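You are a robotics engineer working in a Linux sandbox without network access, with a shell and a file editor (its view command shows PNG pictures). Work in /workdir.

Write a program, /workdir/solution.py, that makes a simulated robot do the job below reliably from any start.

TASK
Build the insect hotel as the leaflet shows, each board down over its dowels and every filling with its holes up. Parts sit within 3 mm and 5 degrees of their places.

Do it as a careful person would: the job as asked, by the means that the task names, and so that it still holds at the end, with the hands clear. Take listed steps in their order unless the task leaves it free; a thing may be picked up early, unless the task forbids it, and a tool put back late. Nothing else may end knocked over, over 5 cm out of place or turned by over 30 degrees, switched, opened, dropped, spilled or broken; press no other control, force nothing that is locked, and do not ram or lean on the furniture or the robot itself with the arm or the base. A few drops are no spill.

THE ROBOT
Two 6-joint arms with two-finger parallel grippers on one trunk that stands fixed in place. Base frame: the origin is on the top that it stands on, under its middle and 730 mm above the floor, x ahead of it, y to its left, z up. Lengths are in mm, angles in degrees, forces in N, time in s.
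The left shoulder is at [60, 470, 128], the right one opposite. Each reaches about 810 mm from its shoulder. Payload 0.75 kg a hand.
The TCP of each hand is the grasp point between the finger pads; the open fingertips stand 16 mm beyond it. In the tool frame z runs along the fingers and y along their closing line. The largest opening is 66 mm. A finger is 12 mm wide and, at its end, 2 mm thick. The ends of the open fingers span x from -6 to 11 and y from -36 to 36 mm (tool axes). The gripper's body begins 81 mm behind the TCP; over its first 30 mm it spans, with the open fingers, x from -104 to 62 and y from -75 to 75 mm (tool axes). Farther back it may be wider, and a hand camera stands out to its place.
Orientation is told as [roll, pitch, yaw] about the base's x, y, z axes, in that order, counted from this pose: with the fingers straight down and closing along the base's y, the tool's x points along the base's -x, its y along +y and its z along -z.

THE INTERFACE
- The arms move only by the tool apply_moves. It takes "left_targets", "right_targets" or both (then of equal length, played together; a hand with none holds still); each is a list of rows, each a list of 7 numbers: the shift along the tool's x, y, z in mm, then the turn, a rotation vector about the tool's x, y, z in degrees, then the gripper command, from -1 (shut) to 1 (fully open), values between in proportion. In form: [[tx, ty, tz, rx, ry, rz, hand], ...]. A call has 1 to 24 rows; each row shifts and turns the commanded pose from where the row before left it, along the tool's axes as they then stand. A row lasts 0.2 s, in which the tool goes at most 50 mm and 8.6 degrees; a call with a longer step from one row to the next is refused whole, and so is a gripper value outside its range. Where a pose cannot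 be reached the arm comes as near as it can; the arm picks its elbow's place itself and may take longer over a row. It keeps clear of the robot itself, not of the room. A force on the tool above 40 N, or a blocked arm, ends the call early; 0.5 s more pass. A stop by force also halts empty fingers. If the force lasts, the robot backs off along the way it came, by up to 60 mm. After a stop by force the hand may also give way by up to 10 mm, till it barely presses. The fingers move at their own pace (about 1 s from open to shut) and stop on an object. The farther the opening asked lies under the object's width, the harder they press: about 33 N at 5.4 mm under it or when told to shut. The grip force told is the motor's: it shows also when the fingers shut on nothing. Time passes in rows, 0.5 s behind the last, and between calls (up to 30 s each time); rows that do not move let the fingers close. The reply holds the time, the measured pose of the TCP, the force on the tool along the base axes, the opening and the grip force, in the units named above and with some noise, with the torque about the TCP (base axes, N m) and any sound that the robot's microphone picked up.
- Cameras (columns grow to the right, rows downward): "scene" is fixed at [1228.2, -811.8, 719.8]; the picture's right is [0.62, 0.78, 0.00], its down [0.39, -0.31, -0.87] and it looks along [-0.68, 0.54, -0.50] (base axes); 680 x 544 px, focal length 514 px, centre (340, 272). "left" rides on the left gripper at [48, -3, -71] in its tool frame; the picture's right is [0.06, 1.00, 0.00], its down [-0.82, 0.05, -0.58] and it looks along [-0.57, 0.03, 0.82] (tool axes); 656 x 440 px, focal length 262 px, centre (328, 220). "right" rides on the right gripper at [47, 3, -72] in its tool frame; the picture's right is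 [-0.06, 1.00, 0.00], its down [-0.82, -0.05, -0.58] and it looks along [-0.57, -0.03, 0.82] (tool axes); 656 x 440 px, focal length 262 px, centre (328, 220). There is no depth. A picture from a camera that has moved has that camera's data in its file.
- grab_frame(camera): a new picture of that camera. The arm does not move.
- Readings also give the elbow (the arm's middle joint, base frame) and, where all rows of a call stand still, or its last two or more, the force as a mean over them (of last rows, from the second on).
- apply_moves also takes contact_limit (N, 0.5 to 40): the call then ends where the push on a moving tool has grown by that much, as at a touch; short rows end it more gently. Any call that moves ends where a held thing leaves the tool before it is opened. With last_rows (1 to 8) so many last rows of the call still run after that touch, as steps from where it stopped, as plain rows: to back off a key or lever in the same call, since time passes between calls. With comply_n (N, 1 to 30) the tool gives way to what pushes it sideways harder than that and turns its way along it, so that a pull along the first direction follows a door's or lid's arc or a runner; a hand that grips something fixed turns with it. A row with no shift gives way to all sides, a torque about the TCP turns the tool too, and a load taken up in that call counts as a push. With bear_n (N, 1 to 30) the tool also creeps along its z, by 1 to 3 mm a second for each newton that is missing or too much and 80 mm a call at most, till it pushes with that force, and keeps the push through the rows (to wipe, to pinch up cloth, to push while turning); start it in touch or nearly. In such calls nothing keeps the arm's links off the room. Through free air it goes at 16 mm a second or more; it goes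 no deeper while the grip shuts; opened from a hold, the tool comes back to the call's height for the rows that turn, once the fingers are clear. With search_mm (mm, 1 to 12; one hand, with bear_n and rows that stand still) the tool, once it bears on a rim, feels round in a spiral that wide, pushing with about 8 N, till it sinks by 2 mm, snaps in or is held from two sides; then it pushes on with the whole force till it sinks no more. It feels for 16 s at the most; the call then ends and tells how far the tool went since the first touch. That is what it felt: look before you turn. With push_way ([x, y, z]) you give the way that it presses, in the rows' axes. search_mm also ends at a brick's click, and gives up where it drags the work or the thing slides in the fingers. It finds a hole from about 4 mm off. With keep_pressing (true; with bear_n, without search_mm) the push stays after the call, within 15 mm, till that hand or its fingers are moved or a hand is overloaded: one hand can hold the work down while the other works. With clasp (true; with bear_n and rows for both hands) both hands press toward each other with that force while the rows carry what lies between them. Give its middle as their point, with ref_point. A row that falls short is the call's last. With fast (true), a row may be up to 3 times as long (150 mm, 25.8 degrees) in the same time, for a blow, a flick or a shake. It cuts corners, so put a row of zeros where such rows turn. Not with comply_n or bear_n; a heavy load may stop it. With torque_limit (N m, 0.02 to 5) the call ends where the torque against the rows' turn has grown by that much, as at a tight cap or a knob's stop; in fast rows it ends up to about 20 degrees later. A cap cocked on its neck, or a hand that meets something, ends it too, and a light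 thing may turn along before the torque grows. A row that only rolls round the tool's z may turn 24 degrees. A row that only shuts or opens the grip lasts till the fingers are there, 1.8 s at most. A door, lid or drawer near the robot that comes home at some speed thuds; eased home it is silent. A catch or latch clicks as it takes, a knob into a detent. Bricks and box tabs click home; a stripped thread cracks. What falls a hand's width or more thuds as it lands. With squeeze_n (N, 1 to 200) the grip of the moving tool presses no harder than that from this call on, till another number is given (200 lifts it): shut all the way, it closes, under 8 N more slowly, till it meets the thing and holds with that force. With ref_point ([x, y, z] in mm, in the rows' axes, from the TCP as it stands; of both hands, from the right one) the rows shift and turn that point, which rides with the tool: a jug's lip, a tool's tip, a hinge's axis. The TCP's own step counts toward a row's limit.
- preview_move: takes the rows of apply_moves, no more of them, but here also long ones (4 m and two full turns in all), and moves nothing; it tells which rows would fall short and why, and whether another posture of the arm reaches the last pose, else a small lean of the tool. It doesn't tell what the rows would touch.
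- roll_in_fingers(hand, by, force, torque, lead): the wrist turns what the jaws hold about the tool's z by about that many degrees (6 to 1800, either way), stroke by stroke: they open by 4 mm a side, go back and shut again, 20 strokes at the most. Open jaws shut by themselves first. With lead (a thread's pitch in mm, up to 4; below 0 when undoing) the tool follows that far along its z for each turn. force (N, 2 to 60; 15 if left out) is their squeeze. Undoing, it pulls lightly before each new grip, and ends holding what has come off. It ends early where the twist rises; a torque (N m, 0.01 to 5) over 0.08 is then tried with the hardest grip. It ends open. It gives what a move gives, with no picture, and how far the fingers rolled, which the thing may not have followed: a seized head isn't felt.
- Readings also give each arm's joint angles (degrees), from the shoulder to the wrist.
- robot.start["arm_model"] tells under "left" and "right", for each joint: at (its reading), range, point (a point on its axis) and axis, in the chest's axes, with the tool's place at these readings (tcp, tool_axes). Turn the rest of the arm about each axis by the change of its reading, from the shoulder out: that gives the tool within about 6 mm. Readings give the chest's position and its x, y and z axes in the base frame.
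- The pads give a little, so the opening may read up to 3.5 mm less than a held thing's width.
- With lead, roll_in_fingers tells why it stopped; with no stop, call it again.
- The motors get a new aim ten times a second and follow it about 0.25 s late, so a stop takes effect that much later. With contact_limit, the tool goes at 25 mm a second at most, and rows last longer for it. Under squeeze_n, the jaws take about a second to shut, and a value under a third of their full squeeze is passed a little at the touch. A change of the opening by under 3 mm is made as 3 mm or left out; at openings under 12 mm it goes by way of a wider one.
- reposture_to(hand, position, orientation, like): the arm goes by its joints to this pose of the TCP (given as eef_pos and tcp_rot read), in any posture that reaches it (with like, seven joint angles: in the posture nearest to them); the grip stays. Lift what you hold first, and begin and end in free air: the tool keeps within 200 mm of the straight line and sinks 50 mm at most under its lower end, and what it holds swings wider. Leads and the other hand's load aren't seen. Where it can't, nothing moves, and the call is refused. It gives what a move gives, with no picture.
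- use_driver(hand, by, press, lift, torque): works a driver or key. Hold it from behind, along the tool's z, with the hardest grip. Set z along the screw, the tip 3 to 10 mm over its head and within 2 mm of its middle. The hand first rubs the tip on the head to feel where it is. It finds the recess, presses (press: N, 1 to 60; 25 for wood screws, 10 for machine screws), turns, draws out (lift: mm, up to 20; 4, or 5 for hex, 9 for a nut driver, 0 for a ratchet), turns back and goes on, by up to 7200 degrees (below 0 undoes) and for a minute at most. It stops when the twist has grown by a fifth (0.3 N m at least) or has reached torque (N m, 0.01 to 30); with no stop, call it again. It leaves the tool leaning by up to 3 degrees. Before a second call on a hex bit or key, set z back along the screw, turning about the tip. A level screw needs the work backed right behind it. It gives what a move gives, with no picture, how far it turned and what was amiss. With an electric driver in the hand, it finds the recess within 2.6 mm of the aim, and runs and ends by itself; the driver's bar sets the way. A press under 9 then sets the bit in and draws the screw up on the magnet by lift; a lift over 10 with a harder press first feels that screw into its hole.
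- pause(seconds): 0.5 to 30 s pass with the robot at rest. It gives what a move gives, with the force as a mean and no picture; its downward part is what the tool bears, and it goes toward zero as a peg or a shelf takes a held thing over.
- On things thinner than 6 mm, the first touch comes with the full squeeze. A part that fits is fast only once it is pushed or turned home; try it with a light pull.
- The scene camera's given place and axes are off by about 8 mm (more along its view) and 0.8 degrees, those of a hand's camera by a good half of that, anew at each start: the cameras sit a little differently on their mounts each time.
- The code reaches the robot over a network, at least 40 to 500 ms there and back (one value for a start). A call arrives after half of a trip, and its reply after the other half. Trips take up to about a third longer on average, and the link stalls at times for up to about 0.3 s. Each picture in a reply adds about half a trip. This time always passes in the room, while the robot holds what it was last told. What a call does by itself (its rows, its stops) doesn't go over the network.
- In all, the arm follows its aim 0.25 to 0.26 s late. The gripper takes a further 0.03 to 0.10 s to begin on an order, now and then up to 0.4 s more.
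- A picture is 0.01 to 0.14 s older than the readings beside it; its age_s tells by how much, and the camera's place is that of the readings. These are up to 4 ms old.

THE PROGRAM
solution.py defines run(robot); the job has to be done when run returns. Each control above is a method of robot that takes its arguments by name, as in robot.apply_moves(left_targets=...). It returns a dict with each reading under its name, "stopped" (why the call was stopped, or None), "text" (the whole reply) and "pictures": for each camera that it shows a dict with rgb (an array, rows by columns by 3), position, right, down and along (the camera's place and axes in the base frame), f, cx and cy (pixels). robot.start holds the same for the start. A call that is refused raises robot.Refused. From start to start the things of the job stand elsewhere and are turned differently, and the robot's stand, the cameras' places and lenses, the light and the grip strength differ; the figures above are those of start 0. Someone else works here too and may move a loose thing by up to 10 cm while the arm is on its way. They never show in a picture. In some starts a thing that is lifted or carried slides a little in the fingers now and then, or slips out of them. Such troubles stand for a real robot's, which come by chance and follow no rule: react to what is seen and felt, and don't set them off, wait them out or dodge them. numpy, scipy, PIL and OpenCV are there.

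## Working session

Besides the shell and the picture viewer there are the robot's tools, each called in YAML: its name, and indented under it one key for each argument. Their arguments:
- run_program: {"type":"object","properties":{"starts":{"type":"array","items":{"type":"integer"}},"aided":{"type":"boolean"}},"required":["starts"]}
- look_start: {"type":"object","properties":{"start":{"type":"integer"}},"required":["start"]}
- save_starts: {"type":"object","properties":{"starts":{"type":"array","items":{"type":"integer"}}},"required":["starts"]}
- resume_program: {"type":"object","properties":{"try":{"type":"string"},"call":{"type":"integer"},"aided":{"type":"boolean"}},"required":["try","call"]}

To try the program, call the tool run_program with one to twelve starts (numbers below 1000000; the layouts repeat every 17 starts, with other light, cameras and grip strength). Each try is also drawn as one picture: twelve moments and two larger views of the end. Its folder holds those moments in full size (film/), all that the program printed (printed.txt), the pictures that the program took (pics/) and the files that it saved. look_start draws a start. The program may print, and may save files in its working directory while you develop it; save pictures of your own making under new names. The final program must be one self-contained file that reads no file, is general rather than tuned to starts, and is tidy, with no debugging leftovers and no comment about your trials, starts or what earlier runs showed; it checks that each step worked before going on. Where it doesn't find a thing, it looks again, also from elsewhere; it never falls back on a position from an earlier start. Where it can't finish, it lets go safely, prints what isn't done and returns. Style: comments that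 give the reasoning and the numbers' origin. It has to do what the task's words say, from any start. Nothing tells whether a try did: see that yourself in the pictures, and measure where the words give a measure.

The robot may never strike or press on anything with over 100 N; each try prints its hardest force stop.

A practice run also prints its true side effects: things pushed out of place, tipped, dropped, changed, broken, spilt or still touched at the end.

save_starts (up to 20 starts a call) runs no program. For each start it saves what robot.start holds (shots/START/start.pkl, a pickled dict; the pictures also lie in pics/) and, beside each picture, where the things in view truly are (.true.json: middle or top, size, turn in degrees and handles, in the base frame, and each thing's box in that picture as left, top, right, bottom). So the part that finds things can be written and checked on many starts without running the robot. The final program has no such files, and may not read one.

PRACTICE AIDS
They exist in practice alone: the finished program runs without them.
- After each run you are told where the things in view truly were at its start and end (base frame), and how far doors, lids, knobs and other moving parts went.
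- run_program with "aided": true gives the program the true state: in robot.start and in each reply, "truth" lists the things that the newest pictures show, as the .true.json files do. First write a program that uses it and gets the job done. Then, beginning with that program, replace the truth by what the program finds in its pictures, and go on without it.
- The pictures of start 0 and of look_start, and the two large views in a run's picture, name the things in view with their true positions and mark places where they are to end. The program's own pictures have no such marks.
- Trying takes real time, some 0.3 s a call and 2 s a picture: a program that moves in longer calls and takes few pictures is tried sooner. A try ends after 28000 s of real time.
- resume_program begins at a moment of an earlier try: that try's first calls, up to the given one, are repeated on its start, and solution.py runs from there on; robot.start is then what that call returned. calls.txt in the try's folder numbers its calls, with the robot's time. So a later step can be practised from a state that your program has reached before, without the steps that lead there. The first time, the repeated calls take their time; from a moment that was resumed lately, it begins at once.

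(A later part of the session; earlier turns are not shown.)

View /workdir/w/end0.png

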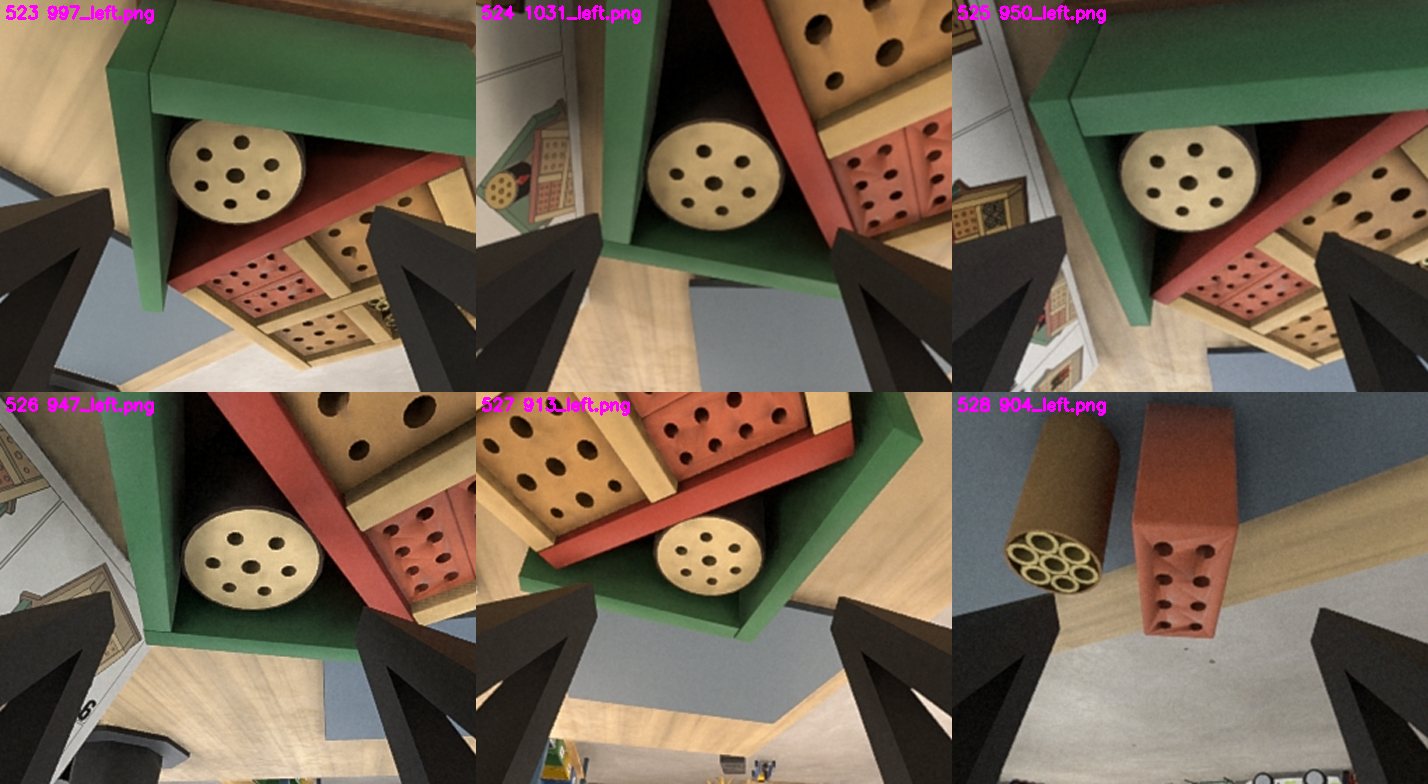

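```bash
cd /workdir && cat src/*.py | cmp - solution.py && cmp solution.py clean_051.py && python3 -m py_compile solution.py && wc solution.py && awk 'length>130' solution.py | wc -l && ls runs | tail -5
```

```text
  2712  19006 144539 solution.py
0
050_start530
050_start531
050_start533
050_start534
050_start535
```

run_program:
  starts: [528,533,536,537,538,539,540,541,542,543,544,545]

```text
start 528: the program ran to its end; ended at 1625 s after 818 calls; force stops 0; side effects: none; picture: runs/051_start528/film.png
truly, at the start (base frame, mm): hotel back board middle [515.0, -78.0, 12.0], turned 85.0 degrees; hotel side board middle [573.0, -426.0, 37.0], turned 88.0 degrees; hotel side board middle [405.0, -420.0, 37.0], turned 88.0 degrees; hotel cross board middle [489.0, -423.0, 37.0], turned 88.0 degrees; hotel cross board middle [657.0, -429.0, 37.0], turned 88.0 degrees; hotel divider middle [596.0, -294.0, 37.0], turned 88.0 degrees; hotel divider middle [486.0, -290.0, 37.0], turned 88.0 degrees; hotel ceiling board middle [531.0, -424.0, 37.0], turned 88.0 degrees; long roof board middle [447.0, -421.0, 41.0], turned 88.0 degrees; short roof board middle [615.0, -427.0, 41.0], turned 88.0 degrees; drilled nest block middle [538.0, 75.0, 31.0], turned 101.0 degrees; drilled nest block middle [542.0, 331.0, 34.0], turned 97.0 degrees; clay nest brick middle [646.0, 347.0, 34.0], turned -156.0 degrees; clay nest brick middle [623.0, 264.0, 34.0], turned 150.0 degrees; reed bundle middle [352.0, 261.0, 13.0], turned -83.0 degrees; reed bundle middle [546.0, 160.0, 34.0], turned -97.0 degrees
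truly, at the end (base frame, mm): hotel back board middle [400.0, -63.0, 12.0], turned 116.0 degrees; hotel side board middle [475.0, -99.0, 40.0], turned 26.0 degrees; hotel side board middle [417.0, 19.0, 40.0], turned 26.0 degrees; hotel cross board middle [499.0, -13.0, 40.0], turned 116.0 degrees; hotel cross board middle [440.0, -42.0, 40.0], turned 117.0 degrees; hotel divider middle [470.0, -28.0, 40.0], turned 27.0 degrees; hotel divider middle [410.0, -57.0, 40.0], turned 27.0 degrees; hotel ceiling board middle [381.0, -72.0, 40.0], turned 116.0 degrees; long roof board middle [358.0, -129.0, 44.0], turned -18.0 degrees; short roof board middle [324.0, -49.0, 44.0], turned 71.0 degrees; drilled nest block middle [485.0, -58.0, 37.0], turned 116.0 degrees; drilled nest block middle [395.0, -28.0, 37.0], turned 26.0 degrees; clay nest brick middle [413.0, -92.0, 37.0], turned 116.0 degrees; clay nest brick middle [437.0, -81.0, 37.0], turned 116.0 degrees; reed bundle middle [438.0, 8.0, 37.0], turned -114.0 degrees; reed bundle middle [474.0, -5.0, 37.0], turned -116.0 degrees
The insect hotel is built.

start 533: the program ran to its end; ended at 2105 s after 1038 calls; force stops 0; side effects: none; picture: runs/051_start533/film.png
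truly, at the start (base frame, mm): hotel back board middle [537.0, -46.0, 12.0], turned 93.0 degrees; hotel side board middle [612.0, -358.0, 37.0], turned 89.0 degrees; hotel side board middle [444.0, -354.0, 37.0], turned 89.0 degrees; hotel cross board middle [528.0, -356.0, 37.0], turned 89.0 degrees; hotel cross board middle [696.0, -360.0, 37.0], turned 89.0 degrees; hotel divider middle [633.0, -226.0, 37.0], turned 89.0 degrees; hotel divider middle [523.0, -224.0, 37.0], turned 89.0 degrees; hotel ceiling board middle [570.0, -357.0, 37.0], turned 89.0 degrees; long roof board middle [486.0, -355.0, 41.0], turned 89.0 degrees; short roof board middle [654.0, -359.0, 41.0], turned 89.0 degrees; drilled nest block middle [705.0, 124.0, 30.0], turned 108.0 degrees; drilled nest block middle [624.0, 388.0, 34.0], turned 143.0 degrees; clay nest brick middle [495.0, 387.0, 34.0], turned -155.0 degrees; clay nest brick middle [490.0, 262.0, 34.0], turned 126.0 degrees; reed bundle middle [408.0, 360.0, 13.0], turned -94.0 degrees; reed bundle middle [563.0, 105.0, 25.0], turned -142.0 degrees
truly, at the end (base frame, mm): hotel back board middle [463.0, 25.0, 12.0], turned 42.0 degrees; hotel side board middle [547.0, 31.0, 40.0], turned 133.0 degrees; hotel side board middle [449.0, -57.0, 40.0], turned -48.0 degrees; hotel cross board middle [538.0, -57.0, 40.0], turned 42.0 degrees; hotel cross board middle [494.0, -9.0, 40.0], turned 43.0 degrees; hotel divider middle [472.0, 16.0, 40.0], turned 132.0 degrees; hotel divider middle [516.0, -33.0, 40.0], turned 133.0 degrees; hotel ceiling board middle [449.0, 41.0, 40.0], turned 42.0 degrees; long roof board middle [388.0, 46.0, 44.0], turned 87.0 degrees; short roof board middle [456.0, 102.0, 44.0], turned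 -3.0 degrees; drilled nest block middle [495.0, 39.0, 37.0], turned -138.0 degrees; drilled nest block middle [491.0, -56.0, 37.0], turned 132.0 degrees; clay nest brick middle [438.0, 5.0, 37.0], turned -138.0 degrees; clay nest brick middle [455.0, -15.0, 37.0], turned 42.0 degrees; reed bundle middle [522.0, -9.0, 37.0], turned -103.0 degrees; reed bundle middle [560.0, -12.0, 37.0], turned -107.0 degrees
Setback with 8 parts built in: the short roof does not show where it was
Setback with 8 parts built in: the short roof has its holes elsewhere
The insect hotel is built.

start 536: the program ran to its end; ended at 1531 s after 872 calls; force stops 0; side effects: none; picture: runs/051_start536/film.png
truly, at the start (base frame, mm): hotel back board middle [510.0, -11.0, 12.0], turned 90.0 degrees; hotel side board middle [621.0, -346.0, 37.0], turned 94.0 degrees; hotel side board middle [453.0, -357.0, 37.0], turned 94.0 degrees; hotel cross board middle [537.0, -351.0, 37.0], turned 94.0 degrees; hotel cross board middle [705.0, -341.0, 37.0], turned 94.0 degrees; hotel divider middle [631.0, -213.0, 37.0], turned 94.0 degrees; hotel divider middle [521.0, -220.0, 37.0], turned 94.0 degrees; hotel ceiling board middle [579.0, -349.0, 37.0], turned 94.0 degrees; long roof board middle [495.0, -354.0, 41.0], turned 94.0 degrees; short roof board middle [663.0, -344.0, 41.0], turned 94.0 degrees; drilled nest block middle [683.0, 157.0, 34.0], turned -96.0 degrees; drilled nest block middle [556.0, 370.0, 34.0], turned 19.0 degrees; clay nest brick middle [479.0, 389.0, 34.0], turned 60.0 degrees; clay nest brick middle [428.0, 261.0, 32.0], turned 23.0 degrees; reed bundle middle [658.0, 275.0, 34.0], turned 93.0 degrees; reed bundle middle [594.0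, 211.0, 34.0], turned -53.0 degrees
truly, at the end (base frame, mm): hotel back board middle [469.0, -14.0, 12.0], turned 125.0 degrees; hotel side board middle [548.0, -40.0, 40.0], turned 35.0 degrees; hotel side board middle [474.0, 69.0, 40.0], turned 35.0 degrees; hotel cross board middle [560.0, 49.0, 40.0], turned 124.0 degrees; hotel cross board middle [506.0, 12.0, 40.0], turned 125.0 degrees; hotel divider middle [478.0, -7.0, 40.0], turned -145.0 degrees; hotel divider middle [533.0, 30.0, 40.0], turned -146.0 degrees; hotel ceiling board middle [451.0, -26.0, 40.0], turned 125.0 degrees; long roof board middle [437.0, -86.0, 44.0], turned 170.0 degrees; short roof board middle [392.0, -11.0, 44.0], turned 80.0 degrees; drilled nest block middle [553.0, 3.0, 37.0], turned -145.0 degrees; drilled nest block middle [459.0, 20.0, 37.0], turned -55.0 degrees; clay nest brick middle [508.0, -28.0, 37.0], turned -55.0 degrees; clay nest brick middle [487.0, -43.0, 37.0], turned 125.0 degrees; reed bundle middle [534.0, 54.0, 37.0], turned 45.0 degrees; reed bundle middle [511.0, 38.0, 37.0], turned -67.0 degrees
Setback with 13 parts built in: the reeds does not show where it was
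The insect hotel is built.

start 537: the program ran to its end; ended at 1674 s after 933 calls; force stops 0; side effects: none; picture: runs/051_start537/film.png
truly, at the start (base frame, mm): hotel back board middle [581.0, -27.0, 12.0], turned 62.0 degrees; hotel side board middle [621.0, -368.0, 37.0], turned 93.0 degrees; hotel side board middle [453.0, -376.0, 37.0], turned 93.0 degrees; hotel cross board middle [537.0, -372.0, 37.0], turned 93.0 degrees; hotel cross board middle [705.0, -363.0, 37.0], turned 93.0 degrees; hotel divider middle [632.0, -235.0, 37.0], turned 93.0 degrees; hotel divider middle [522.0, -240.0, 37.0], turned 93.0 degrees; hotel ceiling board middle [579.0, -370.0, 37.0], turned 93.0 degrees; long roof board middle [495.0, -374.0, 41.0], turned 93.0 degrees; short roof board middle [663.0, -365.0, 41.0], turned 93.0 degrees; drilled nest block middle [558.0, 215.0, 34.0], turned 103.0 degrees; drilled nest block middle [570.0, 363.0, 34.0], turned 94.0 degrees; clay nest brick middle [681.0, 351.0, 34.0], turned -66.0 degrees; clay nest brick middle [421.0, 282.0, 30.0], turned 169.0 degrees; reed bundle middle [472.0, 328.0, 34.0], turned 84.0 degrees; reed bundle middle [729.0, 181.0, 25.0], turned 141.0 degrees
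truly, at the end (base frame, mm): hotel back board middle [501.0, -20.0, 12.0], turned 117.0 degrees; hotel side board middle [517.0, 62.0, 40.0], turned -153.0 degrees; hotel side board middle [576.0, -57.0, 40.0], turned 27.0 degrees; hotel cross board middle [600.0, 29.0, 40.0], turned 116.0 degrees; hotel cross board middle [541.0, 0.0, 40.0], turned 117.0 degrees; hotel divider middle [511.0, -15.0, 40.0], turned -153.0 degrees; hotel divider middle [571.0, 15.0, 40.0], turned -153.0 degrees; hotel ceiling board middle [482.0, -30.0, 40.0], turned 117.0 degrees; long roof board middle [460.0, -88.0, 44.0], turned 162.0 degrees; short roof board middle [424.0, -7.0, 44.0], turned 71.0 degrees; drilled nest block middle [586.0, -16.0, 37.0], turned 117.0 degrees; drilled nest block middle [496.0, 15.0, 37.0], turned 27.0 degrees; clay nest brick middle [538.0, -39.0, 37.0], turned -63.0 degrees; clay nest brick middle [514.0, -51.0, 37.0], turned -63.0 degrees; reed bundle middle [551.0, 26.0, 37.0], turned 83.0 degrees; reed bundle middle [539.0, 51.0, 37.0], turned 97.0 degrees
Setback with 9 parts built in: the block does not show where it was
The insect hotel is built.

start 538: the simulator could not run this start; take another

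start 539: the program ran to its end; ended at 8759 s after 4198 calls; force stops 0; side effects: none; picture: runs/051_start539/film.png
truly, at the start (base frame, mm): hotel back board middle [523.0, -50.0, 12.0], turned 85.0 degrees; hotel side board middle [613.0, -353.0, 37.0], turned 91.0 degrees; hotel side board middle [445.0, -356.0, 37.0], turned 91.0 degrees; hotel cross board middle [529.0, -354.0, 37.0], turned 91.0 degrees; hotel cross board middle [697.0, -351.0, 37.0], turned 91.0 degrees; hotel divider middle [629.0, -221.0, 37.0], turned 91.0 degrees; hotel divider middle [519.0, -222.0, 37.0], turned 91.0 degrees; hotel ceiling board middle [571.0, -354.0, 37.0], turned 91.0 degrees; long roof board middle [487.0, -355.0, 41.0], turned 91.0 degrees; short roof board middle [655.0, -352.0, 41.0], turned 91.0 degrees; drilled nest block middle [529.0, 167.0, 34.0], turned -13.0 degrees; drilled nest block middle [542.0, 382.0, 34.0], turned -51.0 degrees; clay nest brick middle [678.0, 260.0, 34.0], turned 44.0 degrees; clay nest brick middle [471.0, 300.0, 34.0], turned 62.0 degrees; reed bundle middle [612.0, 399.0, 34.0], turned 150.0 degrees; reed bundle middle [728.0, 135.0, 25.0], turned -78.0 degrees
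truly, at the end (base frame, mm): hotel back board middle [444.0, 26.0, 12.0], turned 112.0 degrees; hotel side board middle [516.0, -16.0, 40.0], turned 22.0 degrees; hotel side board middle [466.0, 106.0, 40.0], turned 22.0 degrees; hotel cross board middle [547.0, 68.0, 40.0], turned 112.0 degrees; hotel cross board middle [485.0, 43.0, 40.0], turned 112.0 degrees; hotel divider middle [455.0, 30.0, 40.0], turned -158.0 degrees; hotel divider middle [516.0, 55.0, 40.0], turned -158.0 degrees; hotel ceiling board middle [424.0, 18.0, 40.0], turned 112.0 degrees; long roof board middle [398.0, -38.0, 44.0], turned 157.0 degrees; short roof board middle [369.0, 45.0, 44.0], turned 67.0 degrees; drilled nest block middle [529.0, 26.0, 37.0], turned -68.0 degrees; drilled nest block middle [442.0, 61.0, 37.0], turned -68.0 degrees; clay nest brick middle [518.0, 363.0, 34.0], turned -20.0 degrees; clay nest brick middle [473.0, 1.0, 37.0], turned 112.0 degrees; reed bundle middle [613.0, 400.0, 34.0], turned 150.0 degrees; reed bundle middle [681.0, 56.0, 25.0], turned -79.0 degrees
Setback with 8 parts built in: the short roof does not show where it was
Setback with 8 parts built in: a finger came down on something at the short roof
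Setback with 12 parts built in: the brick does not go in
Setback with 12 parts built in: the brick has slid too far in the fingers
Setback with 12 parts built in: the brick does not go in
Setback with 12 parts built in: a finger came down on something at the brick
Setback with 12 parts built in: the brick does not go in
Setback with 12 parts built in: a finger came down on something at the brick
Setback with 12 parts built in: the brick does not go in
Setback with 12 parts built in: the brick does not go in
Setback with 12 parts built in: the brick does not go in
Setback with 12 parts built in: a finger came down on something at the brick
Setback with 12 parts built in: the brick does not go in
Setback with 12 parts built in: the brick does not go in
Setback with 12 parts built in: the brick does not go in
Setback with 12 parts built in: the brick does not go in
Setback with 12 parts built in: the brick does not go in
Setback with 12 parts built in: the brick does not go in
Setback with 12 parts built in: the brick does not go in
Setback with 12 parts built in: the brick does not go in
Setback with 12 parts built in: the brick does not go in
Setback with 12 parts built in: the brick does not go in
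Setback with 12 parts built in: the brick does not go in
Setback with 12 parts built in: the brick does not go in
Setback with 12 parts built in: the brick does not go in
Setback with 12 parts built in: the brick does not go in
Setback with 12 parts built in: the leaflet needs another grip
Not done: the brick does not go in; not built in: brick, reeds, reeds, reeds, reeds, log

start 540: the program ran to its end; ended at 2710 s after 1273 calls; force stops 0; side effects: none; picture: runs/051_start540/film.png
truly, at the start (base frame, mm): hotel back board middle [355.0, 24.0, 12.0], turned 39.0 degrees; hotel side board middle [165.0, -275.0, 37.0], turned 44.0 degrees; hotel side board middle [47.0, -155.0, 37.0], turned 44.0 degrees; hotel cross board middle [106.0, -215.0, 37.0], turned 44.0 degrees; hotel cross board middle [224.0, -335.0, 37.0], turned 44.0 degrees; hotel divider middle [271.0, -195.0, 37.0], turned 44.0 degrees; hotel divider middle [194.0, -117.0, 37.0], turned 44.0 degrees; hotel ceiling board middle [135.0, -245.0, 37.0], turned 44.0 degrees; long roof board middle [76.0, -185.0, 41.0], turned 44.0 degrees; short roof board middle [194.0, -305.0, 41.0], turned 44.0 degrees; drilled nest block middle [582.0, 27.0, 32.0], turned 104.0 degrees; drilled nest block middle [663.0, 322.0, 34.0], turned 78.0 degrees; clay nest brick middle [713.0, 192.0, 34.0], turned 124.0 degrees; clay nest brick middle [518.0, 301.0, 34.0], turned 136.0 degrees; reed bundle middle [693.0, 85.0, 13.0], turned 45.0 degrees; reed bundle middle [513.0, 168.0, 34.0], turned -43.0 degrees
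truly, at the end (base frame, mm): hotel back board middle [307.0, -2.0, 12.0], turned 49.0 degrees; hotel side board middle [389.0, 13.0, 40.0], turned -41.0 degrees; hotel side board middle [302.0, -86.0, 40.0], turned 139.0 degrees; hotel cross board middle [391.0, -76.0, 40.0], turned 49.0 degrees; hotel cross board middle [341.0, -32.0, 40.0], turned 49.0 degrees; hotel divider middle [366.0, -54.0, 40.0], turned 139.0 degrees; hotel divider middle [316.0, -10.0, 40.0], turned 139.0 degrees; hotel ceiling board middle [291.0, 12.0, 40.0], turned 49.0 degrees; long roof board middle [230.0, 10.0, 44.0], turned 94.0 degrees; short roof board middle [291.0, 73.0, 44.0], turned -176.0 degrees; drilled nest block middle [337.0, 16.0, 37.0], turned 139.0 degrees; drilled nest block middle [344.0, -80.0, 37.0], turned 49.0 degrees; clay nest brick middle [285.0, -26.0, 37.0], turned 49.0 degrees; clay nest brick middle [304.0, -43.0, 37.0], turned 49.0 degrees; reed bundle middle [387.0, -10.0, 37.0], turned 80.0 degrees; reed bundle middle [406.0, -29.0, 37.0], turned -41.0 degrees
Setback with 4 parts built in: the right hand has come down on something
Setback with 14 parts built in: the reeds does not show where it was
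Setback with 15 parts built in: the reeds needs another grip
Setback with 15 parts built in: the reeds needs another grip
Setback with 16 parts built in: the reeds needs another grip
Setback with 16 parts built in: a finger came down on something at the reeds
Setback with 16 parts built in: the reeds needs another grip
Setback with 16 parts built in: the reeds is not in its place
The insect hotel is built.

start 541: the program ran to its end; ended at 2547 s after 1302 calls; force stops 0; side effects: none; picture: runs/051_start541/film.png
truly, at the start (base frame, mm): hotel back board middle [604.0, 32.0, 12.0], turned 7.0 degrees; hotel side board middle [572.0, -298.0, 37.0], turned 95.0 degrees; hotel side board middle [405.0, -312.0, 37.0], turned 95.0 degrees; hotel cross board middle [489.0, -305.0, 37.0], turned 95.0 degrees; hotel cross board middle [656.0, -290.0, 37.0], turned 95.0 degrees; hotel divider middle [579.0, -165.0, 37.0], turned 95.0 degrees; hotel divider middle [469.0, -174.0, 37.0], turned 95.0 degrees; hotel ceiling board middle [530.0, -301.0, 37.0], turned 95.0 degrees; long roof board middle [447.0, -308.0, 41.0], turned 95.0 degrees; short roof board middle [614.0, -294.0, 41.0], turned 95.0 degrees; drilled nest block middle [676.0, 337.0, 30.0], turned 176.0 degrees; drilled nest block middle [520.0, 413.0, 34.0], turned 94.0 degrees; clay nest brick middle [649.0, 464.0, 32.0], turned 83.0 degrees; clay nest brick middle [429.0, 353.0, 34.0], turned -144.0 degrees; reed bundle middle [454.0, 451.0, 34.0], turned -64.0 degrees; reed bundle middle [675.0, 255.0, 25.0], turned 163.0 degrees
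truly, at the end (base frame, mm): hotel back board middle [488.0, 62.0, 12.0], turned 101.0 degrees; hotel side board middle [551.0, 7.0, 40.0], turned -170.0 degrees; hotel side board middle [526.0, 137.0, 40.0], turned -169.0 degrees; hotel cross board middle [597.0, 83.0, 40.0], turned 101.0 degrees; hotel cross board middle [532.0, 70.0, 40.0], turned 101.0 degrees; hotel divider middle [500.0, 64.0, 40.0], turned -169.0 degrees; hotel divider middle [565.0, 77.0, 40.0], turned -169.0 degrees; hotel ceiling board middle [467.0, 59.0, 40.0], turned 101.0 degrees; long roof board middle [430.0, 9.0, 44.0], turned 146.0 degrees; short roof board middle [419.0, 96.0, 44.0], turned 56.0 degrees; drilled nest block middle [464.0, -265.0, 34.0], turned -70.0 degrees; drilled nest block middle [570.0, 45.0, 37.0], turned -79.0 degrees; clay nest brick middle [649.0, 464.0, 32.0], turned 83.0 degrees; clay nest brick middle [429.0, 353.0, 34.0], turned -144.0 degrees; reed bundle middle [454.0, 451.0, 34.0], turned -64.0 degrees; reed bundle middle [675.0, 255.0, 25.0], turned 163.0 degrees
Setback with 0 parts built in: the right arm stopped: stopped in row 3 (right hand): the held thing left the tool; the commanded pose is now the measured one
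Setback with 9 parts built in: the block is not in its place
Not done: the step does not come to an end; not built in: block, brick, brick, reeds, reeds, reeds, reeds, log

start 542: the program ran to its end; ended at 1570 s after 884 calls; force stops 0; side effects: none; picture: runs/051_start542/film.png
truly, at the start (base frame, mm): hotel back board middle [542.0, 34.0, 12.0], turned -9.0 degrees; hotel side board middle [575.0, -319.0, 37.0], turned 93.0 degrees; hotel side board middle [408.0, -329.0, 37.0], turned 93.0 degrees; hotel cross board middle [491.0, -324.0, 37.0], turned 93.0 degrees; hotel cross board middle [659.0, -314.0, 37.0], turned 93.0 degrees; hotel divider middle [586.0, -186.0, 37.0], turned 93.0 degrees; hotel divider middle [476.0, -193.0, 37.0], turned 93.0 degrees; hotel ceiling board middle [533.0, -322.0, 37.0], turned 93.0 degrees; long roof board middle [450.0, -326.0, 41.0], turned 93.0 degrees; short roof board middle [617.0, -317.0, 41.0], turned 93.0 degrees; drilled nest block middle [608.0, 259.0, 34.0], turned -3.0 degrees; drilled nest block middle [617.0, 373.0, 34.0], turned 15.0 degrees; clay nest brick middle [380.0, 296.0, 32.0], turned -40.0 degrees; clay nest brick middle [448.0, 493.0, 13.0], turned 1.0 degrees; reed bundle middle [357.0, 470.0, 13.0], turned -98.0 degrees; reed bundle middle [520.0, 237.0, 34.0], turned 89.0 degrees
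truly, at the end (base frame, mm): hotel back board middle [419.0, 80.0, 12.0], turned 47.0 degrees; hotel side board middle [411.0, -3.0, 40.0], turned 137.0 degrees; hotel side board middle [502.0, 94.0, 40.0], turned 137.0 degrees; hotel cross board middle [500.0, 5.0, 40.0], turned 47.0 degrees; hotel cross board middle [452.0, 50.0, 40.0], turned 47.0 degrees; hotel divider middle [476.0, 27.0, 40.0], turned 136.0 degrees; hotel divider middle [427.0, 73.0, 40.0], turned 137.0 degrees; hotel ceiling board middle [403.0, 95.0, 40.0], turned 47.0 degrees; long roof board middle [342.0, 96.0, 44.0], turned 92.0 degrees; short roof board middle [405.0, 157.0, 44.0], turned 2.0 degrees; drilled nest block middle [452.0, 3.0, 37.0], turned -43.0 degrees; drilled nest block middle [450.0, 97.0, 37.0], turned -43.0 degrees; clay nest brick middle [415.0, 39.0, 37.0], turned 47.0 degrees; clay nest brick middle [395.0, 56.0, 37.0], turned 47.0 degrees; reed bundle middle [497.0, 71.0, 37.0], turned -36.0 degrees; reed bundle middle [517.0, 51.0, 37.0], turned 102.0 degrees
Setback with 9 parts built in: the block does not show where it was
The insect hotel is built.

start 543: the program ran to its end; ended at 1985 s after 957 calls; force stops 0; side effects: none; picture: runs/051_start543/film.png
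truly, at the start (base frame, mm): hotel back board middle [461.0, -55.0, 12.0], turned 88.0 degrees; hotel side board middle [573.0, -388.0, 37.0], turned 86.0 degrees; hotel side board middle [405.0, -376.0, 37.0], turned 86.0 degrees; hotel cross board middle [489.0, -382.0, 37.0], turned 86.0 degrees; hotel cross board middle [657.0, -394.0, 37.0], turned 86.0 degrees; hotel divider middle [600.0, -257.0, 37.0], turned 86.0 degrees; hotel divider middle [490.0, -250.0, 37.0], turned 86.0 degrees; hotel ceiling board middle [531.0, -385.0, 37.0], turned 86.0 degrees; long roof board middle [447.0, -379.0, 41.0], turned 86.0 degrees; short roof board middle [615.0, -391.0, 41.0], turned 86.0 degrees; drilled nest block middle [611.0, 83.0, 32.0], turned 9.0 degrees; drilled nest block middle [546.0, 230.0, 34.0], turned -90.0 degrees; clay nest brick middle [633.0, 285.0, 34.0], turned -43.0 degrees; clay nest brick middle [499.0, 312.0, 34.0], turned 84.0 degrees; reed bundle middle [608.0, 225.0, 34.0], turned 93.0 degrees; reed bundle middle [686.0, 148.0, 13.0], turned -94.0 degrees
truly, at the end (base frame, mm): hotel back board middle [423.0, -56.0, 12.0], turned 116.0 degrees; hotel side board middle [498.0, -93.0, 40.0], turned 26.0 degrees; hotel side board middle [441.0, 26.0, 40.0], turned -154.0 degrees; hotel cross board middle [523.0, -8.0, 40.0], turned -64.0 degrees; hotel cross board middle [464.0, -36.0, 40.0], turned 116.0 degrees; hotel divider middle [494.0, -22.0, 40.0], turned 25.0 degrees; hotel divider middle [434.0, -51.0, 40.0], turned 26.0 degrees; hotel ceiling board middle [404.0, -65.0, 40.0], turned 116.0 degrees; long roof board middle [381.0, -123.0, 44.0], turned -19.0 degrees; short roof board middle [347.0, -41.0, 44.0], turned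 71.0 degrees; drilled nest block middle [419.0, -21.0, 37.0], turned 26.0 degrees; drilled nest block middle [509.0, -52.0, 37.0], turned -154.0 degrees; clay nest brick middle [459.0, -75.0, 37.0], turned -64.0 degrees; clay nest brick middle [436.0, -87.0, 37.0], turned -64.0 degrees; reed bundle middle [474.0, -9.0, 37.0], turned 76.0 degrees; reed bundle middle [463.0, 15.0, 37.0], turned -5.0 degrees
The insect hotel is built.

start 544: the program ran to its end; ended at 1951 s after 1038 calls; force stops 0; side effects: none; picture: runs/051_start544/film.png
truly, at the start (base frame, mm): hotel back board middle [498.0, 23.0, 12.0], turned -178.0 degrees; hotel side board middle [575.0, -310.0, 37.0], turned 88.0 degrees; hotel side board middle [407.0, -305.0, 37.0], turned 88.0 degrees; hotel cross board middle [491.0, -308.0, 37.0], turned 88.0 degrees; hotel cross board middle [658.0, -312.0, 37.0], turned 88.0 degrees; hotel divider middle [596.0, -178.0, 37.0], turned 88.0 degrees; hotel divider middle [486.0, -176.0, 37.0], turned 88.0 degrees; hotel ceiling board middle [533.0, -309.0, 37.0], turned 88.0 degrees; long roof board middle [449.0, -307.0, 41.0], turned 88.0 degrees; short roof board middle [617.0, -311.0, 41.0], turned 88.0 degrees; drilled nest block middle [592.0, 225.0, 34.0], turned 144.0 degrees; drilled nest block middle [543.0, 420.0, 34.0], turned -45.0 degrees; clay nest brick middle [513.0, 322.0, 34.0], turned -79.0 degrees; clay nest brick middle [687.0, 423.0, 13.0], turned -86.0 degrees; reed bundle middle [399.0, 432.0, 34.0], turned 131.0 degrees; reed bundle middle [509.0, 209.0, 34.0], turned 34.0 degrees
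truly, at the end (base frame, mm): hotel back board middle [440.0, 33.0, 12.0], turned 115.0 degrees; hotel side board middle [514.0, -6.0, 40.0], turned 25.0 degrees; hotel side board middle [458.0, 114.0, 40.0], turned -155.0 degrees; hotel cross board middle [540.0, 80.0, 40.0], turned 115.0 degrees; hotel cross board middle [481.0, 52.0, 40.0], turned 115.0 degrees; hotel divider middle [451.0, 38.0, 40.0], turned -155.0 degrees; hotel divider middle [511.0, 66.0, 40.0], turned -155.0 degrees; hotel ceiling board middle [421.0, 24.0, 40.0], turned 115.0 degrees; long roof board middle [397.0, -33.0, 44.0], turned 160.0 degrees; short roof board middle [364.0, 48.0, 44.0], turned 70.0 degrees; drilled nest block middle [525.0, 35.0, 37.0], turned 115.0 degrees; drilled nest block middle [437.0, 68.0, 37.0], turned -65.0 degrees; clay nest brick middle [476.0, 14.0, 37.0], turned -65.0 degrees; clay nest brick middle [452.0, 3.0, 37.0], turned -65.0 degrees; reed bundle middle [504.0, 113.0, 37.0], turned 111.0 degrees; reed bundle middle [491.0, 77.0, 37.0], turned 11.0 degrees
Setback with 1 parts built in: the left arm stopped: stopped in row 5 (left hand): the held thing left the tool; the commanded pose is now the measured one
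Setback with 1 parts built in: the left arm stopped: stopped in row 4 (left hand): the held thing left the tool; the commanded pose is now the measured one
Setback with 1 parts built in: the left arm stopped: stopped in row 5 (left hand): the held thing left the tool; the commanded pose is now the measured one
Setback with 12 parts built in: the left arm stopped: stopped in row 7 (left hand): the held thing left the tool; the commanded pose is now the measured one
Setback with 12 parts built in: the brick has its holes elsewhere
Setback with 12 parts built in: the brick has its holes elsewhere
Setback with 12 parts built in: the fingers missed the brick
Setback with 12 parts built in: the brick has its holes elsewhere
Setback with 12 parts built in: the brick has its holes elsewhere
The insect hotel is built.

start 545: the program ran to its end; ended at 1671 s after 895 calls; force stops 0; side effects: none; picture: runs/051_start545/film.png
truly, at the start (base frame, mm): hotel back board middle [515.0, -78.0, 12.0], turned 85.0 degrees; hotel side board middle [573.0, -426.0, 37.0], turned 88.0 degrees; hotel side board middle [405.0, -420.0, 37.0], turned 88.0 degrees; hotel cross board middle [489.0, -423.0, 37.0], turned 88.0 degrees; hotel cross board middle [657.0, -429.0, 37.0], turned 88.0 degrees; hotel divider middle [596.0, -294.0, 37.0], turned 88.0 degrees; hotel divider middle [486.0, -290.0, 37.0], turned 88.0 degrees; hotel ceiling board middle [531.0, -424.0, 37.0], turned 88.0 degrees; long roof board middle [447.0, -421.0, 41.0], turned 88.0 degrees; short roof board middle [615.0, -427.0, 41.0], turned 88.0 degrees; drilled nest block middle [538.0, 75.0, 31.0], turned 101.0 degrees; drilled nest block middle [542.0, 331.0, 34.0], turned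 97.0 degrees; clay nest brick middle [646.0, 347.0, 34.0], turned -156.0 degrees; clay nest brick middle [623.0, 264.0, 34.0], turned 150.0 degrees; reed bundle middle [352.0, 261.0, 13.0], turned -83.0 degrees; reed bundle middle [546.0, 160.0, 34.0], turned -97.0 degrees
truly, at the end (base frame, mm): hotel back board middle [401.0, -67.0, 12.0], turned 111.0 degrees; hotel side board middle [472.0, -110.0, 40.0], turned 21.0 degrees; hotel side board middle [424.0, 13.0, 40.0], turned 21.0 degrees; hotel cross board middle [504.0, -27.0, 40.0], turned 111.0 degrees; hotel cross board middle [442.0, -50.0, 40.0], turned 112.0 degrees; hotel divider middle [411.0, -63.0, 40.0], turned 22.0 degrees; hotel divider middle [473.0, -39.0, 40.0], turned 22.0 degrees; hotel ceiling board middle [381.0, -75.0, 40.0], turned 111.0 degrees; long roof board middle [353.0, -130.0, 44.0], turned -24.0 degrees; short roof board middle [326.0, -47.0, 44.0], turned 66.0 degrees; drilled nest block middle [486.0, -70.0, 37.0], turned 111.0 degrees; drilled nest block middle [399.0, -32.0, 37.0], turned 21.0 degrees; clay nest brick middle [411.0, -98.0, 37.0], turned 111.0 degrees; clay nest brick middle [435.0, -88.0, 37.0], turned 111.0 degrees; reed bundle middle [446.0, 0.0, 37.0], turned -147.0 degrees; reed bundle middle [479.0, -16.0, 37.0], turned -106.0 degrees
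Setback with 15 parts built in: the reeds needs another grip
Setback with 16 parts built in: the reeds needs another grip
The insect hotel is built.
```

```bash
cd /workdir && for s in 528 533 536 537 539 540 541 542 543 544 545; do d=runs/051_start$s; echo $s $(ls -l --time-style=+%H:%M $d/printed.txt | awk '{print $6}') $(ls $d/pics | wc -l); done; grep -n "def \|^class" src/60_job.py
```

```text
528 14:49 382
533 15:00 464
536 14:48 408
537 14:50 420
539 18:07 1734
540 15:17 580
541 15:08 494
542 14:49 412
543 14:59 420
544 14:57 482
545 14:49 408
10:class Job:
11:    def __init__(self, robot):
27:    def scene(self, *without):
31:    def middle(self):
36:    def high(self, arm, heading, radius=400):
40:    def park(self, arm):
45:    def use(self, arm):
49:    def sight(self, arm, shot):
57:    def prepare(self):
107:    def clutter(self):
111:    def missing(self, kinds):
115:    def search(self, centre, kinds, mat=None):
157:    def explore(self):
165:    def measure_bench(self):
172:    def find(self, kind):
182:    def locate(self, thing):
205:    def confirm(self, arm, part):
214:    def forget(self, part):
218:    def clashes(self, thing, T):
221:    def review(self, arm, thing, neighbours):
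247:    def seize(self, arm, thing, grip, width, skew=np.eye(4)):
282:    def take(self, arm, part, g, k):
291:    def watch(self, arm, spread):
306:    def let_go(self, arm):
311:    def rests(self, arm, part):
333:    def set_down(self, arm, T):
347:    def entry(self, kind, goal):
358:    def track(self, view, hiding, anew=True):
373:    def aim(self, arm, touched=False, anew=False):
387:    def holding(self, arm, T, shift=0):
391:    def hover(self, arm, T, touched):
398:    def peck(self, arm, T, top, bottom):
411:    def guide(self, arm, goal):
431:    def lean_in(self, arm, goal, rim):
440:        def at(height, lean, twist):
463:    def start_in(self, arm, goal):
482:    def insert(self, arm, goal):
513:    def side_views(self, arm, target, distance, things, angle):
523:    def look_into(self, arm, point, distance, hiding, angle=55):
532:    def measure(self, part, views):
541:    def check(self, arm, part, share):
571:    def pointing(self, arm, point):
585:    def point_at(self, arm, point):
593:    def leave(self, arm):
598:    def poke(self, arm, point, step, push):
604:    def coax(self, arm, part, goal):
623:    def stray(self, kind):
635:    def true_up(self, kind):
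649:    def inspect(self):
662:    def drag(self, thing, path, handles):
664:        def roomy(arm, T):
704:    def route(self, thing, bound, exact=None):
739:    def hotel_route(self, arm):
744:        def total(costs):
748:        def farther(poses):
754:        def bound(poses):
767:        def exact(T):
775:    def bring_hotel(self):
779:    def leaflet_route(self):
786:        def room(poses):
793:    def clear_leaflet(self):
800:    def return_leaflet(self):
801:        def astray(poses):
816:    def jitter(self, count):
820:    def worker(self):
824:    def planner(self, arm, part, goal, at_goal, *without):
827:    def next_move(self, arm):
845:    def ground(self, part):
853:    def on_hotel(self, part):
856:    def stands_by(self, part, goal):
862:    def move_aside(self, part, *without):
869:    def make_way(self, part):
881:    def stir(self, part):
897:    def advance(self):
931:    def lay_aside(self, arm):
941:    def free_hand(self):
955:    def recover(self):
964:    def persist(self, step):
979:    def build(self):
995:    def finish(self):
1003:    def withdraw(self):
1009:def run(robot):
```

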